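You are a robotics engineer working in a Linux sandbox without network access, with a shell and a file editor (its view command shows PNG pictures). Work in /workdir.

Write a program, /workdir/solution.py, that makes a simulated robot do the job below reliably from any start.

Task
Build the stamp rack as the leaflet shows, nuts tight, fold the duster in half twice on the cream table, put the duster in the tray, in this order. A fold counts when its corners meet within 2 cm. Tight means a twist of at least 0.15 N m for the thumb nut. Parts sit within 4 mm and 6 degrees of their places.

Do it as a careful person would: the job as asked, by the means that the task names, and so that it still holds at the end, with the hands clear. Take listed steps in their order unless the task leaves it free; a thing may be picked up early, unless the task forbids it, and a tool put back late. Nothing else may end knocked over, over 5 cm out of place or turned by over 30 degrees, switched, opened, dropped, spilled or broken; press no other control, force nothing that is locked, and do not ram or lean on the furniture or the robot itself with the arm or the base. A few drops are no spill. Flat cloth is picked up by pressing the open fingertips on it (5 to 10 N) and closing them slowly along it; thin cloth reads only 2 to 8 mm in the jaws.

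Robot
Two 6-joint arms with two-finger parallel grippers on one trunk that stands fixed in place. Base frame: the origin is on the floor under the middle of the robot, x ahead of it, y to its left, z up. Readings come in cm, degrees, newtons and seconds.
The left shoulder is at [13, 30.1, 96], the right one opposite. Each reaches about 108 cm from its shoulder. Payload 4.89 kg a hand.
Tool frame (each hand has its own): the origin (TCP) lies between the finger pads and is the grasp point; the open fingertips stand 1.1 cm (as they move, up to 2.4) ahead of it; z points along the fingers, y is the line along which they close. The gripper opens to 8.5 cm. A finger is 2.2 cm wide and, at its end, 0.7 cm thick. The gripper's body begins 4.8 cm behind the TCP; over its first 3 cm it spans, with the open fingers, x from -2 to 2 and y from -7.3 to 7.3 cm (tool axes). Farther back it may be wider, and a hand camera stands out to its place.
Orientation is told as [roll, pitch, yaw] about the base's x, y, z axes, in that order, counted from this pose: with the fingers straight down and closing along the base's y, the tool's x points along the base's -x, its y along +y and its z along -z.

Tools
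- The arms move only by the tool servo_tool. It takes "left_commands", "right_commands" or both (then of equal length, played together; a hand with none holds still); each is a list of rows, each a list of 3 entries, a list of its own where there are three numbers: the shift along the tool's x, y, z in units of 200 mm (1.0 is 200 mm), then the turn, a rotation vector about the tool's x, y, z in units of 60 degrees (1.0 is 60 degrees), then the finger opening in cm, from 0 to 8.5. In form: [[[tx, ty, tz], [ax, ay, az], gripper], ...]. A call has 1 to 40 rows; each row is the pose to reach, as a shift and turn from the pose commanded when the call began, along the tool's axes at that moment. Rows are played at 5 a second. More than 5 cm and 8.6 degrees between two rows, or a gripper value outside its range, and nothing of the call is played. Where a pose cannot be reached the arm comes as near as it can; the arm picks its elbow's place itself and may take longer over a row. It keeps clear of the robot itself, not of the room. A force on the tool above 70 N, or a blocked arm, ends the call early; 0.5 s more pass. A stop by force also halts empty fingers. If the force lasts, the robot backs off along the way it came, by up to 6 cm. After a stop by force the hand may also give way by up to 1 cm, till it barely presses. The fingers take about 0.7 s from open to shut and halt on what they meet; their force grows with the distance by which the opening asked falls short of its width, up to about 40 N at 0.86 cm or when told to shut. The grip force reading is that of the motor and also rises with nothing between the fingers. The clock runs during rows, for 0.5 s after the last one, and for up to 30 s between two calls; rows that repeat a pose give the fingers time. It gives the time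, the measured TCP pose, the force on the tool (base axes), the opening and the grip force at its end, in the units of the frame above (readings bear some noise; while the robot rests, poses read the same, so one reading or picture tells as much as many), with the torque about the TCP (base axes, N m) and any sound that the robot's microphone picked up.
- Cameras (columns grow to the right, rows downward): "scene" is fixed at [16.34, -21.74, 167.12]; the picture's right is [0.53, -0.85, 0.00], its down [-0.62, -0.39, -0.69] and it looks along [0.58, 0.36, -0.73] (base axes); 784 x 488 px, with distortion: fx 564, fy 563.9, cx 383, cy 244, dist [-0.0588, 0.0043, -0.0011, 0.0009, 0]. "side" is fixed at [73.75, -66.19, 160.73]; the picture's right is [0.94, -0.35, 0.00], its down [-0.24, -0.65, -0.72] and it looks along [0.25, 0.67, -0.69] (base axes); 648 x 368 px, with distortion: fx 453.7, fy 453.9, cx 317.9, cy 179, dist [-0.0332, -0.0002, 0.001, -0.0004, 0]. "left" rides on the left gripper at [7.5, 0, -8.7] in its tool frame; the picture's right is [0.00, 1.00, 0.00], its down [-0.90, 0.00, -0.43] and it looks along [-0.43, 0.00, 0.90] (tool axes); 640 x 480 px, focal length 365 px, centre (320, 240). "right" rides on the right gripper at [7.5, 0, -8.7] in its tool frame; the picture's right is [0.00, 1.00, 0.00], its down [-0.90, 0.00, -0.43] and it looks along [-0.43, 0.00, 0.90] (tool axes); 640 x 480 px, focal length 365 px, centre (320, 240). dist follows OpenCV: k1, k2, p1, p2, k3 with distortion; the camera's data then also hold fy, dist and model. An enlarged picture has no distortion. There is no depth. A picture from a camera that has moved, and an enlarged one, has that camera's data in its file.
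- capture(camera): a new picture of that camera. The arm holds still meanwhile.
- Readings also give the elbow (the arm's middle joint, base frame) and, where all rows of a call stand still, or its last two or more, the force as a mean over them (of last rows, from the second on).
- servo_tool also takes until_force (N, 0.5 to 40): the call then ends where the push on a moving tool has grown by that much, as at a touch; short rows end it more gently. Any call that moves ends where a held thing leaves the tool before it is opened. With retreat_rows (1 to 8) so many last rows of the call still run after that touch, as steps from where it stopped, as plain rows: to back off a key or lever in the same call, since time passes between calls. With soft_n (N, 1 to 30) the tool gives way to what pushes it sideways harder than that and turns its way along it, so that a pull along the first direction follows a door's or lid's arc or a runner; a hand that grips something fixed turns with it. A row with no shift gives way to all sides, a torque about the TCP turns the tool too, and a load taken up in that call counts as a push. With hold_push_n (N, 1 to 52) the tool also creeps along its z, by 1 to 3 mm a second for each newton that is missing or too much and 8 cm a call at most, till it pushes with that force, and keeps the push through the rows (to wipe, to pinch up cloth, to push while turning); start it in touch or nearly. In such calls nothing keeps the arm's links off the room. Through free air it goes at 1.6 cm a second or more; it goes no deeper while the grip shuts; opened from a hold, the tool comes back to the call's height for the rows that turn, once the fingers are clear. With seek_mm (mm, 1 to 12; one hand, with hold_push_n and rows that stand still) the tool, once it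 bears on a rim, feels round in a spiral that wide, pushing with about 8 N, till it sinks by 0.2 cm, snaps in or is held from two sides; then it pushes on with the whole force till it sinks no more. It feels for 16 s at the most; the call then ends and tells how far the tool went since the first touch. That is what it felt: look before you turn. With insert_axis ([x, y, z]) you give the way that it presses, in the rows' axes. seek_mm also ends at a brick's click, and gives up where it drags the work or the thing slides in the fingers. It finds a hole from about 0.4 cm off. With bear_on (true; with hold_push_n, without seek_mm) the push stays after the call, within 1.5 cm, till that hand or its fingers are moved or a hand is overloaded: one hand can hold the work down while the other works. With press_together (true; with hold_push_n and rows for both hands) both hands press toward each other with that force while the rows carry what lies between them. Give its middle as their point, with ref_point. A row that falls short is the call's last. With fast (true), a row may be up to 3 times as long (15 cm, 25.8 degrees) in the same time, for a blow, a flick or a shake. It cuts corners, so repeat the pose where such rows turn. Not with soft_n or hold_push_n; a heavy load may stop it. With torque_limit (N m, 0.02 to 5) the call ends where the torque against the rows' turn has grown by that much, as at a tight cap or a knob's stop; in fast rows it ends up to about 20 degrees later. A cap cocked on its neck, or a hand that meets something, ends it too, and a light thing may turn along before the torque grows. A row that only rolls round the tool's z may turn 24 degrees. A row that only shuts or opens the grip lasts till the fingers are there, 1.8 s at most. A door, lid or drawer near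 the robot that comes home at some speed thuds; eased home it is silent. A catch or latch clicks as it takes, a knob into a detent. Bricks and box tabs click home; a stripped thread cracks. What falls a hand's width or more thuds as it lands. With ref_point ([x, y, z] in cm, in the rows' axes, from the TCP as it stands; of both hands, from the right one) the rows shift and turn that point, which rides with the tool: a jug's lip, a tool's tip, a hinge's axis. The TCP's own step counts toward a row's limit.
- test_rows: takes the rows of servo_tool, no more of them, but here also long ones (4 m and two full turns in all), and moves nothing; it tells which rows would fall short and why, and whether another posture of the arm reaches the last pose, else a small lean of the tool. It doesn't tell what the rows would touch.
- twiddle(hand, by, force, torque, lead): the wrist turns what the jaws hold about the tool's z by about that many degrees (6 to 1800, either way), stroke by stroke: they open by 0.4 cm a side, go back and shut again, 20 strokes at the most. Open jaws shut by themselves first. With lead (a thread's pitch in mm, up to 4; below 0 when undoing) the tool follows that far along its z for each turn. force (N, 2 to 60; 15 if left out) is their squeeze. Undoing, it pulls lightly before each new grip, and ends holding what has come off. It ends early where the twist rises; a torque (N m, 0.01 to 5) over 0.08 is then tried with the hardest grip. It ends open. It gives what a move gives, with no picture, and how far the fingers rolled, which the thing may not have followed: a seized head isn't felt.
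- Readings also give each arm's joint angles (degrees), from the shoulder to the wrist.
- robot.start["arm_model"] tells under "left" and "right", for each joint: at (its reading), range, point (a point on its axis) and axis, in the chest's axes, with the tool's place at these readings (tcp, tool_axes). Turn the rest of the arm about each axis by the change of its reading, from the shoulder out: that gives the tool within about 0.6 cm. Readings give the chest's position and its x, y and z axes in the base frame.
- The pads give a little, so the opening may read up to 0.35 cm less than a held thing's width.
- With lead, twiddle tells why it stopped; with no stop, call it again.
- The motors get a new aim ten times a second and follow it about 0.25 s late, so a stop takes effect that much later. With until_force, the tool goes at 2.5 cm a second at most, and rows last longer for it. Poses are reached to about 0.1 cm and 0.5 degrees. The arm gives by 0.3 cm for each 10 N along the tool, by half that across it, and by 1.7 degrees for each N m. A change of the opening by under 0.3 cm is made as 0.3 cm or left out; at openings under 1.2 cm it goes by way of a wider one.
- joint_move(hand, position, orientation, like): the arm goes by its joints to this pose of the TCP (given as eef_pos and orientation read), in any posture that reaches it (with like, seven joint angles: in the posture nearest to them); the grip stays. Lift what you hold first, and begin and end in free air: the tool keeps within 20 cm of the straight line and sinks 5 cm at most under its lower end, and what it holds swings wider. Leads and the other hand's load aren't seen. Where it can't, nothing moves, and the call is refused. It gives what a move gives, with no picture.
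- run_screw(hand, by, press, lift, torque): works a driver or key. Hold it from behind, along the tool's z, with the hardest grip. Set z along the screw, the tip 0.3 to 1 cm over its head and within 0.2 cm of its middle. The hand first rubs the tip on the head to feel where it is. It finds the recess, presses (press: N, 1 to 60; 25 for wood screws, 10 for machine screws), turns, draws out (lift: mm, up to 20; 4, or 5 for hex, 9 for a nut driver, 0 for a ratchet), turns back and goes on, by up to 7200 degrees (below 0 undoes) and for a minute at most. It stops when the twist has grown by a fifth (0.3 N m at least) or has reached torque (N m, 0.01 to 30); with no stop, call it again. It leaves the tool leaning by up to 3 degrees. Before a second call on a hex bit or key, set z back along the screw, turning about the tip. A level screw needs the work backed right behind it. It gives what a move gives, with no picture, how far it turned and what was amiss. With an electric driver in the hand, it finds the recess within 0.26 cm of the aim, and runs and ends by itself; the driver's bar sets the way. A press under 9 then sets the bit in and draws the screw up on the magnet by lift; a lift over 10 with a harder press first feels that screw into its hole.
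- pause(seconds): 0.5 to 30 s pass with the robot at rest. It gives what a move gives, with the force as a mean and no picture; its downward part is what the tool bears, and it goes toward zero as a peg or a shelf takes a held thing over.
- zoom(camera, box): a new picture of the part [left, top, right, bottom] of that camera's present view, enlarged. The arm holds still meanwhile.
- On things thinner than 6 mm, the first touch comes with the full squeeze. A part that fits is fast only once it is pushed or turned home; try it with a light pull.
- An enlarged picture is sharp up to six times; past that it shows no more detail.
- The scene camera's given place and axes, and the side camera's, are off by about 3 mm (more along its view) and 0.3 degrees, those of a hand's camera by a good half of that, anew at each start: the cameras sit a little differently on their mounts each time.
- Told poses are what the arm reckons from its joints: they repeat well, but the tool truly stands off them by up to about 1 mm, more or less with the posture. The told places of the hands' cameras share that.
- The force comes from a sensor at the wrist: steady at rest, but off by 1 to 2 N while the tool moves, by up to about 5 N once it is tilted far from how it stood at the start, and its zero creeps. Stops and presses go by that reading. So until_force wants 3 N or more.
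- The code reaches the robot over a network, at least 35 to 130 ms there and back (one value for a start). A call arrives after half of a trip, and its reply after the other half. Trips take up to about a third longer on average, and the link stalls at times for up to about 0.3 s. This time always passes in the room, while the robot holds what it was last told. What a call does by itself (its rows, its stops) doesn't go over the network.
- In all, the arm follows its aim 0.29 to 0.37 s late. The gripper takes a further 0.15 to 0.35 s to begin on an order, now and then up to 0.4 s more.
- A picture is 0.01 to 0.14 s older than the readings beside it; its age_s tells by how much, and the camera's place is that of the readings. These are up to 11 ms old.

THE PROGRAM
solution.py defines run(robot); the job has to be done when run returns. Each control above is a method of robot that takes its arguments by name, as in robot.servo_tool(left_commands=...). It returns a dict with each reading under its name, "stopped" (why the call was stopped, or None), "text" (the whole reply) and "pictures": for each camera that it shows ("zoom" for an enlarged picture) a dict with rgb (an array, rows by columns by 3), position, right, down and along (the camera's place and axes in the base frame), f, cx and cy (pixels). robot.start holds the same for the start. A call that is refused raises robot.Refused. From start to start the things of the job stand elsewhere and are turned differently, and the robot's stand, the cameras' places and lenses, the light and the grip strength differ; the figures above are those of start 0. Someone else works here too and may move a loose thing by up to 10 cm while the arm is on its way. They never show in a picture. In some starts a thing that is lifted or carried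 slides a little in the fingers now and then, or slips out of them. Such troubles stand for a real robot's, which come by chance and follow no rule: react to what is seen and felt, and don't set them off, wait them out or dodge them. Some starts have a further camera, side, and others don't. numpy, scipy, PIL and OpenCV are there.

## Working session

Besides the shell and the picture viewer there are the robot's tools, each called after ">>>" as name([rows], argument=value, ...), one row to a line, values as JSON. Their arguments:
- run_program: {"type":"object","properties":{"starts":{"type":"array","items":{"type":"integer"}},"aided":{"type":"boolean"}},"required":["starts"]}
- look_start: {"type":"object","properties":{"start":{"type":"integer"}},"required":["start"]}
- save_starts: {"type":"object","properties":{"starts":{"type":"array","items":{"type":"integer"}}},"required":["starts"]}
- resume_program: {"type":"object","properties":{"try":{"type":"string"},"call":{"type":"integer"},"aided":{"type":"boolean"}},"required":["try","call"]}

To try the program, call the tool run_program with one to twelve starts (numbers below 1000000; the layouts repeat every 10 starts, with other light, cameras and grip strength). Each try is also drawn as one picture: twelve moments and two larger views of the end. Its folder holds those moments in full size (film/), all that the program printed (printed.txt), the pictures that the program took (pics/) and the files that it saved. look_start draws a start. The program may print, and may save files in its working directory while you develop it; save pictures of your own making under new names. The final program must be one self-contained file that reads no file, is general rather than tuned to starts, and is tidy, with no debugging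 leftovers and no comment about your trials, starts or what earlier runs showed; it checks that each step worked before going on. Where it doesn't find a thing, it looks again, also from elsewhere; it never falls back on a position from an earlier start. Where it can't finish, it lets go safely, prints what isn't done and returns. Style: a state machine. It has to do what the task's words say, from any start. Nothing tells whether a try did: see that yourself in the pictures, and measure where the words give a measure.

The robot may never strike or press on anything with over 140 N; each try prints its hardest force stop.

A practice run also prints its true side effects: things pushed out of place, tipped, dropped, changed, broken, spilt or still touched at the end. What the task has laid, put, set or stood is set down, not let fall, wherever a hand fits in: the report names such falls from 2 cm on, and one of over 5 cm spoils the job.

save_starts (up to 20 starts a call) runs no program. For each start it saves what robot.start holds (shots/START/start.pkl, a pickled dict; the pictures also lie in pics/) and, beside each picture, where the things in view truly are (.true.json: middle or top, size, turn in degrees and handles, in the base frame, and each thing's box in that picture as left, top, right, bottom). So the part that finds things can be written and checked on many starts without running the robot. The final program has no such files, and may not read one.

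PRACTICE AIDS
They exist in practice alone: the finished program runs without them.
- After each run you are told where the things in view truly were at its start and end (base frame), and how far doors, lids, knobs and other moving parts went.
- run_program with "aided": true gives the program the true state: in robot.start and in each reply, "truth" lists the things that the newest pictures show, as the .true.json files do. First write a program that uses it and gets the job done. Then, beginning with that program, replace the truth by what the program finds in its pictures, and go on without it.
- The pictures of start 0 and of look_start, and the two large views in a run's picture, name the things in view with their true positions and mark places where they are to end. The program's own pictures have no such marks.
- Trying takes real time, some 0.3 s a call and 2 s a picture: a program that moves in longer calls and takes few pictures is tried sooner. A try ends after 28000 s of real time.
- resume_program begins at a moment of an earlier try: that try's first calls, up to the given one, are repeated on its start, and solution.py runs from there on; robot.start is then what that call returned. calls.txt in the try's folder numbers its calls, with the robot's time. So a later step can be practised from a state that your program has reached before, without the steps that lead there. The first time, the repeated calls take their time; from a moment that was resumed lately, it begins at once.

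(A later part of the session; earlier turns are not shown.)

```bash
cd /workdir && ls && wc -l src/*.py && cat src/80_cloth.py
```

```text
build.py
core.py
cs.py
dev.py
dev_a.py
dev_c.py
dev_e1.py
dev_e2.py
dev_e3.py
dev_e4.py
dev_log.py
ed.py
exp1.py
lib0.py
mont.py
pics
runs
sh.py
shots
show_truth.py
solution.py
src
start0
tmp
vis.py
    28 src/00_head.py
   109 src/10_geom.py
   196 src/15_shapes.py
   271 src/20_arm.py
   255 src/30_vision.py
   202 src/40_bench.py
   296 src/50_plan.py
   266 src/60_handling.py
   330 src/70_rack.py
    87 src/75_outline.py
   236 src/80_cloth.py
   152 src/85_fold.py
    61 src/90_job.py
  2489 total
# ---------------------------------------------------------------- handling cloth

LONG, SHORT = 35.4, 24.2
GATHER = 5.0


class Pinch(namedtuple("Pinch", "mark offset inward layers", defaults=(0,))):
    """Where and how to pinch up cloth.

    mark: a tip of the outline; offset: from there to the middle between the open fingertips; inward: the direction
    toward the rest of the cloth. Both fingers close on the top layer, across that direction, unless a number of layers
    is given: then the outer finger pushes their edges up against the inner one, which stays where it is.
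    """

    @property
    def point(self):
        return self.mark + self.offset

    def drift(self, closing):
        """How far the hand moves inward while the fingers close by so much."""
        return closing / 2 if self.layers else 0.0


# spin: the hand's yaw, counted from the direction in which the cloth leaves it.
Hold = namedtuple("Hold", "pinch spin")


def tip_pinch(tip):
    return Pinch(tip.point, 3.2 * tip.inward, tip.inward)


def end_pinch(outline, corner, other, layers):
    """All layers at the middle of the edge between two corners."""
    inward = outline.across(corner, other)
    return Pinch(corner.point, (other.point - corner.point) / 2 + GATHER / 2 * inward, inward, layers)


class ClothHandler:
    """Finds, pinches up, shakes and lays down the duster with both hands."""

    def __init__(self, rig, bench):
        self.rig, self.bench = rig, bench
        self.left, self.right = self.arms = rig.left, rig.right
        self.tray = Part("tray", "blue")
        self.holding = {}

    @property
    def front(self):
        return self.bench.limits[0][0]

    @property
    def lane(self):
        """The right and left end of the free stretch of table between the tray and the board."""
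        left = self.bench.board.cloud[:, 1].min()
        return max(left - 46, -999 if self.tray.pose is None else self.tray.cloud[:, 1].max()), left

    @property
    def span(self):
        """The distance between the fingertips of the two hands."""
        left, right = (apply(arm.pose, Z * fingertip(0)) for arm in self.arms)
        return norm(left - right)

    def travel(self, goals, opening):
        """Take empty hands to their poses, over the rack's height; an idle hand gets out of the way."""
        ways = {}
        for arm in filter(lambda arm: arm not in self.holding, self.arms):
            y = self.lane[1] + 8 if arm is self.left else self.lane[0] - 20
            goal = goals.get(arm, hand_pose((self.front - 2, y, TABLE + 24)))
            height = max(min(arm.aim[2, 3], goal[2, 3]), TABLE + 18)
            ends = [shifted(end, Z * max(height - end[2, 3], 0)) for end in (arm.aim, goal)]
            far = norm((goal[:3, 3] - arm.aim[:3, 3])[:2]) > 6
            ways[arm] = [arm.drawn_in(frame) for frame in (ends if far else [arm.aim, goal]) + [goal]]
        self.rig.follow(self.rig.together(ways, 4.5, opening, rest=1))

    def carry(self, ways, step=3.0, rest=1):
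        """Take the hands through their poses and check that they still hold the duster."""
        try:
            self.rig.follow(self.rig.together(ways, step, rest=rest))
        finally:
            self.note("carry", *[f"{arm.side} {arm.opening} {arm.force}" for arm in self.holding], "")  #DEV
            if any(arm.opening < 0.05 for arm in self.holding):
                raise Slipped("the duster slipped out of the fingers")

    def outline(self, view, z=TABLE + 0.2):
        rack = [part for part in self.bench.known() if part.colour in ("walnut", "red")]
        try:  #DEV
            outline = None; outline = Outline(view, "red", z, rack)  #DEV
        finally:  #DEV
            self.draw(view, outline)  #DEV
        return Outline(view, "red", z, rack)

    def overview(self, arm, beyond=0.0):
        """The duster's outline as seen from high above the lane."""
        y = np.mean(self.lane) - (14 if self.holding else 0)
        self.travel({arm: hand_pose((self.front + 11 + beyond, y, TABLE + 46))}, WIDE)
        return self.outline(self.rig.look(arm))

    def find_tray(self, attempt=0):
        y = self.bench.board.middle[1] - 70 + (0, -15, 15)[attempt % 3]
        self.travel({self.right: hand_pose((self.front + 15, y, TABLE + 44))}, WIDE)
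        view = self.rig.look(self.right)
        frame = shifted(Outline(view, "blue", TABLE + TRAY_RIM).frame, -Z * TRAY_RIM)
        fit = fit_shape(self.tray.shape, frame, [view], SLIDING, COARSE)
        self.note("tray", fit.pose[:3, 3], bearing(fit.pose[:3, 0]), fit.score); self.draw(view, None)  #DEV
        if fit.score < 0.3:
            raise Setback("the tray is not in sight")
        self.tray.pose = fit.pose
        self.bench.fixtures = [self.tray]
        return view

    def pinch_pose(self, arm, pinch):
        """The cost and the pose of the hand that makes a pinch most easily, or None."""
        planner, space, options, inward = Planner(self.bench, arm), Space(self.bench), [], bearing(pinch.inward)
        for spin, slant in itertools.product((90, -90) if pinch.layers else (0, 180), (0, 12, -12, 24, -24, 36, -36)):
            frame = hand_pose(pinch.point, inward + spin, self.TILT * pinch.layers, inward) @ pose((0, 0, 0), turn(Y * slant))
            frame = frame @ pose((0.75 * np.sign(slant), 0, -fingertip(GATHER)))
            way = [shifted(frame, by) for by in (0.6 * Z, 0.6 * Z + pinch.drift(GATHER) * pinch.inward, 7 * Z)]
            strains = [planner.strain(at) for at in way]
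            if None not in strains and all(space.admits_hand(arm, at, GATHER, 0.5) for at in way):
                options.append((max(strains) + abs(slant) / 2, frame))
        return min(options, key=lambda option: option[0], default=None)

    def pinch_poses(self, pinches):
        options = {arm: self.pinch_pose(arm, pinch) for arm, pinch in pinches.items()}
        if None in options.values():
            raise Setback("the hand cannot get at the duster there")
        return {arm: frame for arm, (_, frame) in options.items()}

    def pinch(self, pinches):
        """Press the open fingertips on the cloth and close them slowly along it."""
        frames = self.pinch_poses(pinches)
        self.carry({arm: [shifted(frame, 1.5 * Z)] for arm, frame in frames.items()}, 2.5, 0)
        self.rig.play(self.rig.together({arm: [shifted(frame, -0.2 * Z)] for arm, frame in frames.items()}, 0.45),
                      until_force=6)
        for _ in range(4):
            tracks = {}
            for arm, pinch in pinches.items():
                first = min(arm.opening, GATHER)
                gaps = [first] * 5 + list(np.linspace(first, min(first, 0.9), 11)) + [0.0]
                tracks[arm] = [(shifted(arm.aim, pinch.drift(first - gap) * pinch.inward)
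                                @ pose(Z * (fingertip(first) - fingertip(gap))), order)
                               for gap, order in zip(gaps, gaps[1:] + [0.0])]
            if not self.rig.play(tracks, hold_push_n=8):
                break
        self.note("pinched", *[f"{arm.side} {arm.opening} {arm.force} {arm.position} {norm(lean_and_yaw(arm.aim)[0]):.0f}" for arm in pinches])  #DEV
        for arm, pinch in pinches.items():
            self.holding[arm] = Hold(pinch, wrap(lean_and_yaw(arm.aim)[1] - bearing(pinch.inward)))
        self.carry({arm: [shifted(arm.aim, 2.0 * Z + 0.6 * pinch.inward)] for arm, pinch in pinches.items()}, 1.0)

    def aimed(self, arm, pinch, within):
        """A pinch, set right by a look from close by."""
        outline = self.outline(self.rig.look(arm), pinch.mark[2])
        self.note("mark", outline.tip_near(pinch.mark, 99).point - pinch.mark)  #DEV
        pinch = pinch._replace(mark=outline.tip_near(pinch.mark, within).point)
        if not pinch.layers:
            return pinch
        finger = [pinch.point - GATHER / 2 * pinch.inward + side * cross(Z, pinch.inward) for side in (-1, 0, 1)]
        return pinch._replace(offset=pinch.offset - (max(map(outline.depth, finger)) + 0.35) * pinch.inward)

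    def take(self, pinches, within=3.0):
        """Go to the pinches, look again, and make them."""
        height = max(7.0, *(norm(pinch.offset) - 3 for pinch in pinches.values()))
        self.travel({arm: shifted(frame, height * Z) for arm, frame in self.pinch_poses(pinches).items()}, GATHER)
        self.pinch({arm: self.aimed(arm, pinch, within) for arm, pinch in pinches.items()})

    def let_go(self, *arms):
        """Undo the pinches, of these hands or of both, and raise the hands."""
        tracks = {}
        for arm in arms or list(self.holding):
            pinch, spin = self.holding.pop(arm)
            outward = -heading(lean_and_yaw(arm.aim)[1] - spin)
            gaps = [0.0] + list(np.linspace(0, GATHER + 0.8, 5))
            tracks[arm] = [(shifted(arm.aim, pinch.drift(gap) * outward), max(order, 1.3))
                           for gap, order in zip(gaps, gaps[1:] + gaps[-1:])]
        self.rig.play(tracks)
        self.carry({arm: [arm.drawn_in(arm.aim @ pose(-6 * Z))] for arm in tracks}, 2.0, 0)

    def reaching(self, arm, point, inward=None, spare=1.0):
        """The pose with the shut fingertips at a point, leant outward no more than the arm's length demands.

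        inward is the bearing in which the cloth is to leave the fingers.
        """
        yaw = 0.0 if inward is None else inward + self.holding[arm].spin
        for lean, twist in itertools.product(range(0, 50, 5), (0, 15, -15)):
            frame = hand_pose(point, yaw + twist, lean, arm.outward(point)) @ pose(-Z * fingertip(0))
            if arm.reaches(frame, spare):
                break
        return frame

    def shake(self, *strokes):
        """Swing the hands to and fro; each stroke is a shift and the multiples of it to go through."""
        shifts = [share * np.array(shift) for shift, shares in strokes for share in shares] + [np.zeros(3)] * 4
        self.rig.play({arm: [(shifted(arm.aim, shift), 0.0) for shift in shifts] for arm in self.holding}, fast=True)

    def abreast(self, x, height, span, slant):
        """The poses of both hands side by side over the lane; the cloth leaves them turned by slant toward +x."""
        y = min(np.mean(self.lane), self.lane[1] - span / 2 - 3)
        return {arm: self.reaching(arm, (x, y + side * span / 2, TABLE + height), side * (slant - 90))
                for arm, side in zip(self.arms, (1, -1))}

    def carry_both(self, stages, step=3.0, rest=1):
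        self.carry({arm: [stage[arm] for stage in stages] for arm in self.arms}, step, rest)

    def stretch(self, height, widest, slant):
        """Lift the duster between both hands and draw it just taut. Returns the hands' distance."""
        x = self.front + 14
        self.carry_both([{arm: arm.drawn_in(shifted(arm.aim, 8 * Z)) for arm in self.arms},
                         self.abreast(x, height, max(self.span - 2.5, 21), slant)], 4.0)
        apart = {arm: [frame] for arm, frame in self.abreast(x, height, widest, slant).items()}
        self.rig.play(self.rig.together(apart, 0.25), until_force=4)
        pull = max(self.right.force[1] - self.left.force[1], 0) / 2
        span = self.span - min(pull / 6, 1.5)
        self.note("taut", self.span, pull, span)  #DEV
        self.carry_both([self.abreast(x, height, span - 0.6, slant)], rest=0)
        return span

    def draw_on(self, span, last, slant):
        """Draw what hangs between the hands over the table's front edge, which wipes it smooth, and lay it down.

        The hands go up to last cm beyond the edge, or as far as the rack leaves room for them.
        """
        space = Space(self.bench)
        while last > 15 and not all(space.admits_hand(arm, shifted(frame, up * Z), GATHER + 0.8, 0.5) for up in (0, 3, 6)
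                                    for arm, frame in self.abreast(self.front + last, 1.2, span, slant).items()):
            last -= 0.5
        self.note("last", last)  #DEV
        way = (-12, self.left.position[2] - TABLE - 3), (-12, 13), (-6, 7), (last - 5, 4), (last, 1.2)
        stages = [self.abreast(self.front + x, height, span, slant) for x, height in way]
        self.carry_both(stages[:3], 3.5, 0)
        self.carry_both(stages[3:], 2.0)

    def note(self, *a): pass  #DEV
    def draw(self, *a): pass  #DEV
    def snap(self, *a): pass  #DEV
    variant = (0, 0)  #DEV
    TILT = 1.3
```

```bash
cd /workdir && cat src/85_fold.py && cat dev_e4.py && cat dev_c.py
```

```text
# ---------------------------------------------------------------- the duster

def long_edge(outline):
    """The two corners of the long edge that shows best, or None."""
    def flaws(pair):
        a, b = pair
        return (outline.bend(a, b)[1] + abs(norm(a.point - b.point) - LONG)
                + sum(abs(tip.angle - 90) + abs(tip.sharpness - 80) for tip in pair) / 30)

    pairs = [(a, b) for a, b in outline.corner_pairs(28, LONG + 1.5)
             if outline.bend(a, b)[1] < 4.5 and a.point[1] - b.point[1] > 20]
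    return min(pairs, key=flaws, default=None)


def lies_open(outline):
    """Whether the duster lies in one layer, and quite flat from one long edge to beyond its middle."""
    edge = long_edge(outline)
    if edge is None or outline.area < 0.8 * LONG * SHORT:
        return False
    a, b = edge
    flanks = [outline.depth(tip.point + reach * outline.across(a, b)) for tip in edge for reach in (5, 10, 14.5)]
    return norm(a.point - b.point) > LONG - 2 and outline.bend(a, b)[1] < 1.5 and np.abs(flanks).max() < 1.5


class Folder(ClothHandler):
    """Spreads the duster out, folds it twice and lays it in the tray."""

    def __init__(self, rig, bench):
        super().__init__(rig, bench)
        self.tried = []

    def easiest_tip(self, outline):
        """The tip that is most like a corner and handy for the left hand; tips that failed before come last."""
        options = []
        for tip in outline.tips:
            option = self.pinch_pose(self.left, tip_pinch(tip))
            if option:
                failures = sum(norm(tip.point - point) < 3 for point in self.tried)
                options.append((option[0] + (abs(tip.angle - 90) - tip.sharpness) / 3 + 100 * failures, tip))
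        if not options:
            raise Setback("the hand cannot get at any tip of the duster")
        return min(options, key=lambda option: option[0])[1]

    def trail(self, tip):
        """Shake the duster out by a tip and lay it out to the right of the left hand, which keeps hold of it.

        Returns the corner that hung lowest.
        """
        arm, x, left = self.left, self.front + 14, self.lane[1]
        self.tried.append(tip.point)
        self.take({arm: tip_pinch(tip)}, 4.0)
        self.tried = []
        start = at_height(arm.position, TABLE + 20) - 3 * heading(arm.outward(arm.position))
        self.carry({arm: [self.reaching(arm, start, bearing(tip.inward), 5.0),
                          self.reaching(arm, (x, left - 30, TABLE + 46), -90, 5.0)]}, 4.0)
        self.shake((7 * Y, (1, 1, -1, -1) * 3), (7 * Z, (0, -1) + (1, -1) * 3 + (0,)), (7 * Y, (1, 1, -1, -1) * 3))
        way = [(x, left + y, TABLE + height) for y, height in ((-44, 43), (-22, 20), (2, 12))]
        self.carry({arm: [self.reaching(arm, point, -90) for point in way]})
        return self.overview(self.right).tip_toward(-Y)

    def drop_trail(self):
        self.carry({self.left: [self.reaching(self.left, (self.front + 14, self.lane[1] + y, TABLE + height), -90)
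                                for y, height in ((-3, 11), (-5, 2))]})
        self.let_go()

    def lay_by_diagonal(self, corner):
        """Take the opposite corner too and lay the duster down doubled, with its other two corners as peaks."""
        self.take({self.right: tip_pinch(corner)})
        span = self.stretch(29, 40.5, 0)
        self.shake((4 * Z, (1, -1) * 3))
        self.draw_on(span - 0.3, 23, -15)
        self.let_go(self.right)

    def upper_peak(self):
        """The free corner of the doubled duster's upper layer, and whether a long edge joins it to the left hand."""
        outline = self.overview(self.right)
        pairs = [pair for pair in outline.corner_pairs(7, 25) if max(tip.point[0] for tip in pair) < self.front + 13]
        if not pairs:
            raise Setback("the doubled duster does not show its two free corners")
        peaks = min(pairs, key=lambda pair: sum(tip.point[0] for tip in pair))
        notch = outline.bend(*peaks)[0]
        view = self.rig.look_at(self.right, [notch + 3 * X], 8.0)
        left, right = (hem_strength(view, notch, notch - tip.point) for tip in peaks)
        self.note("hems", 1000 * left, 1000 * right); self.draw(view, None)  #DEV
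        return peaks[int(right > left)], right > left

    def lay_open(self, slant):
        """Hang the duster by the long edge that the hands hold and lay it down."""
        span = self.stretch(33, 33, slant)
        self.shake((4 * Z, (1, -1) * 3))
        self.draw_on(span, 24, slant)
        self.let_go()

    def spread(self, outline):
        """Take the long edge that shows by its corners and lay the duster open."""
        edge = long_edge(outline)
        self.take({arm: tip_pinch(tip) for arm, tip in zip(self.arms, edge)})
        self.lay_open(-45 if outline.across(*edge)[0] < 0 else 0)

    def fold_lengthwise(self, outline):
        """Lift the open duster by the middles of its short edges, so that it hangs doubled, and lay it down so."""
        a, b = long_edge(outline)
        along, across, pinches = unit(b.point - a.point), outline.across(a, b), {}
        for arm, tip, inward in zip(self.arms, (a, b), (along, -along)):
            inset = 1.8 - outline.depth(tip.point + SHORT / 2 * across)
            pinches[arm] = Pinch(tip.point, SHORT / 2 * across + inset * inward, inward)
        self.take(pinches, 1.5)
        span = self.stretch(19, 34, 0)
        self.shake((3 * Z, (1, -1) * 3))
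        self.draw_on(span, 17, 0)
        self.let_go()

    def take_end(self, arm, outline, side, layers):
        for self.TILT in self.variant:  #DEV
            corner, other = (outline.tip_toward(x * X + side * Y) for x in (-1, 1))
            try:  #DEV
                self.take({arm: end_pinch(outline, corner, other, layers)}, 2.0)
            except Slipped: pass  #DEV
            print("end", layers, self.TILT, arm.opening); self.draw(self.rig.look(arm), None)  #DEV
            if arm.opening > 0.17 * layers or self.TILT == self.variant[-1]: break  #DEV
            self.carry({arm: [shifted(arm.aim, -1.2 * Z - 0.6 * self.holding[arm].pinch.inward)]}) if arm.opening > .05 else 0  #DEV
            self.let_go(); outline = self.overview(arm)  #DEV
        return outline  #DEV

    def fold_across(self, outline):
        """Turn the strip's left end over onto its right end."""
        arm = self.left
        outline = self.take_end(arm, outline, 1, 2)
        a, b = (outline.tip_toward(x * X - Y) for x in (-1, 1))
        along, start = -outline.across(a, b), apply(arm.aim, Z * fingertip(0))
        end = at_height((a.point + b.point) / 2 - 4.4 * along, TABLE + 2.0)
        yaw = bearing(along) + self.holding[arm].spin
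        way = [hand_pose(start + share * (end - start) + height * Z, yaw, lean, bearing(-along)) @ pose(-Z * fingertip(0))
               for share, height, lean in ((0.13, 4, 0), (0.37, 7, 10), (0.6, 7, 25), (0.85, 3, 38), (1, 0, 38))]
        self.carry({arm: way}, 1.5, 2)
        self.draw(self.rig.look(arm), None)  #DEV
        self.holding = {}
        self.rig.set_grip(arm, 3.0)
        self.carry({arm: [shifted(arm.aim @ pose(-7 * Z), along)]}, 1.5, 0)

    def put_in_tray(self, outline):
        """Take the folded duster by its open end, so that the corners stay together, and lay it along the tray."""
        arm = self.right
        self.take_end(arm, outline, -1, 4)
        direction, inward = heading(wrap(self.tray.yaw + 90, 90) - 90), self.holding[arm].pinch.inward
        way = [self.reaching(arm, self.tray.pose[:3, 3] + place * direction + height * Z, bearing(-direction))
               for place, height in ((-13, 19), (-11, 15), (-5, 10.5), (1, 5.5), (4.3, 2.1))]
        self.carry({arm: [arm.drawn_in(shifted(arm.aim, by)) for by in (9 * Z + 5 * inward, 17 * Z)] + way[:1]}, 2.0, 3)
        self.draw(self.rig.look(arm), None)  #DEV
        self.carry({arm: way[1:]}, 1.5)
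        self.draw(self.rig.look(arm), None)  #DEV
        self.let_go()
def main(robot):
    SPY.limit=480;SPY.wall=1500
    F=setup(robot);L,R=F.arms;h=int(abs(robot.start['left_eef_pos'][0])*100);F.variant=[(0.,1.3,2.2),(1.3,2.2,0.),(2.2,1.3,0.)][h%3];tip=None
    for attempt in range(8):
      try:
        if tip is None:
            o=F.overview(L,10 if attempt==0 else 0)
            if attempt: rep('view',o)
            if lies_open(o):
                F.fold_lengthwise(o);o=F.overview(L);rep('fold1',o)
                F.fold_across(o);o=F.overview(R);rep('fold2',o)
                F.put_in_tray(o);o=F.outline(F.find_tray(),74.8);rep('tray',o);return
            if o.area>500 and long_edge(o): F.spread(o);continue
            tip=F.easiest_tip(o)
        ls=[]
        for k in range(4):
            tip=F.trail(tip);c=np.array(TD()['own_corners']);ls.append((round(float(norm((tip.point-L.position)[:2])),1),int(norm(c-L.position).min()+.5),int(norm(c-tip.point).min()+.5)))
            if ls[-1][0]>31: break
            F.drop_trail()
        print('trails',ls)
        if not F.holding: continue
        F.lay_by_diagonal(tip);tip,ok=F.upper_peak()
        if ok: F.take({R:tip_pinch(tip)});F.lay_open(0);tip=None
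        else: F.let_go()
      except Setback as e:
        print(e);tip=None
        if F.holding: F.let_go()
def TD():
    return next((t for t in SPY.truth or [] if t['name']=='duster'),None)
def _draw(self,view,o):
    t=TD();SPY.log.append(dict(label='cloth',call=SPY.calls,views=[_pack(view)],outline=None if o is None else o.points[::2],tips=[] if o is None else [tuple(x) for x in o.tips],truth=t))
    say(f'#{len(SPY.log)-1}','-' if o is None else f'area {o.area:.0f} {o.length:.1f}x{o.width:.1f}',t and (t['own_corners'],t['lies_open']))
ClothHandler.draw=_draw;ClothHandler.note=lambda self,*a: say(*a)
ClothHandler.snap=lambda F,size: snap(F,np.mean([a.position for a in F.holding],0)-Z*size/5,size)
def setup(robot):
    rig=Rig(robot);b=Builder(rig,rig.left)
    for arm in (rig.left,rig.right): rig.calibrate(arm)
    rig.move(rig.right,[hand_pose((52,-25,TABLE+28))])
    b.travel(hand_pose((68,56,TABLE+30)),WIDE);v=rig.look(rig.left);b.bench.search(b.bench.board,[v]);m=b.bench.board.middle
    b.travel(hand_pose(at_height(m,TABLE+30)+(4,-13,0)),WIDE);v=rig.look(rig.left);b.bench.search(b.bench.base,[v])
    n=0
    for t in list(SPY.truth):
        if t['name'] in('round stamp','thumb nut','stamp knob') and t['centre'][1]<m[1]-12.5:
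            c=np.array(t['centre']);z=max(t['foot_top_z'][1]-1.3,74.3)+2.3;up=hand_pose(at_height(c,95),90 if c[1]>m[1]-16 else 0);dn=shifted(up,Z*(z-95));far=hand_pose((m[0]-8+4*n,m[1]+24,95));n+=1
            rig.glide(rig.left,[up,dn],grip=5.,rest=2);rig.set_grip(rig.left,0);rig.glide(rig.left,[up,far,shifted(far,Z*(z+1-95))],4.9);rig.set_grip(rig.left,5.);rig.glide(rig.left,[far],4.9)
    for i in (1,2,3,4,5,9,10,11):
        p=b.candidates(PLACES[i])[0];p.pose=b.target(PLACES[i]);p.fitted=True
    F=Folder(rig,b.bench);F.find_tray();say('STATE',b.bench.board.pose[:3,3].tolist(),b.bench.base.pose[:3,3].tolist(),b.bench.base.yaw)
    return F
def scene(F):
    p=F.rig.robot.capture(camera='scene')['pictures']['scene'];t=TD()
    SPY.log.append(dict(label='scene',jpg=cv2.imencode('.jpg',p['rgb'][...,::-1])[1].tobytes(),cam={k:v for k,v in p.items() if k!='rgb'},truth=t));say(f'#{len(SPY.log)-1} scene',t and t['own_corners'])
def resumed(robot,board,base,yaw,tray,tyaw):
    rig=Rig(robot);b=Builder(rig,rig.left);B=b.bench
    B.board.pose=level((*board,TABLE),0);B.base.pose=level((*base,TABLE),yaw)
    for i in (1,2,3,4,5,9,10,11):
        p=b.candidates(PLACES[i])[0];p.pose=b.target(PLACES[i]);p.fitted=True
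    F=Folder(rig,B);F.tray.pose=level((*tray,TABLE),tyaw);B.fixtures=[F.tray]
    for a in F.arms:
        if a.opening<1.5: a.grip=0.;F.holding[a]=Hold(Pinch(0,0,0),0)
    return F
_CAM={}
def snap(F,centre,size=50,cam='scene'):
    r=F.rig.robot
    if cam not in _CAM: _CAM[cam]=r.capture(camera=cam)['pictures'][cam]
    c=_CAM[cam];P=np.array([c['right'],c['down'],c['along']])@(np.array(centre)-c['position']);u=P[:2]/P[2]*c['f']+(c['cx'],c['cy']);h=size/2*c['f']/P[2]
    H,W=c['rgb'].shape[:2];u=np.clip(u,h,(W-h,H-h))
    p=r.zoom(camera=cam,box=[int(v) for v in (*(u-h),*(u+h))])['pictures']['zoom'];t=TD()
    SPY.log.append(dict(label='snap',jpg=cv2.imencode('.jpg',p['rgb'][...,::-1])[1].tobytes(),cam={k:v for k,v in p.items() if k!='rgb'},truth=t));say(f'#{len(SPY.log)-1} snap',t and (t['own_corners'],t['centre']))

def gaps():
    c=np.array(TD()['own_corners']);return np.sort([norm(a-b) for a,b in itertools.combinations(c,2)]).round(1)
def rep(l,o): print(l,f'{o.area:.0f} {o.length:.1f}x{o.width:.1f}',gaps())
```

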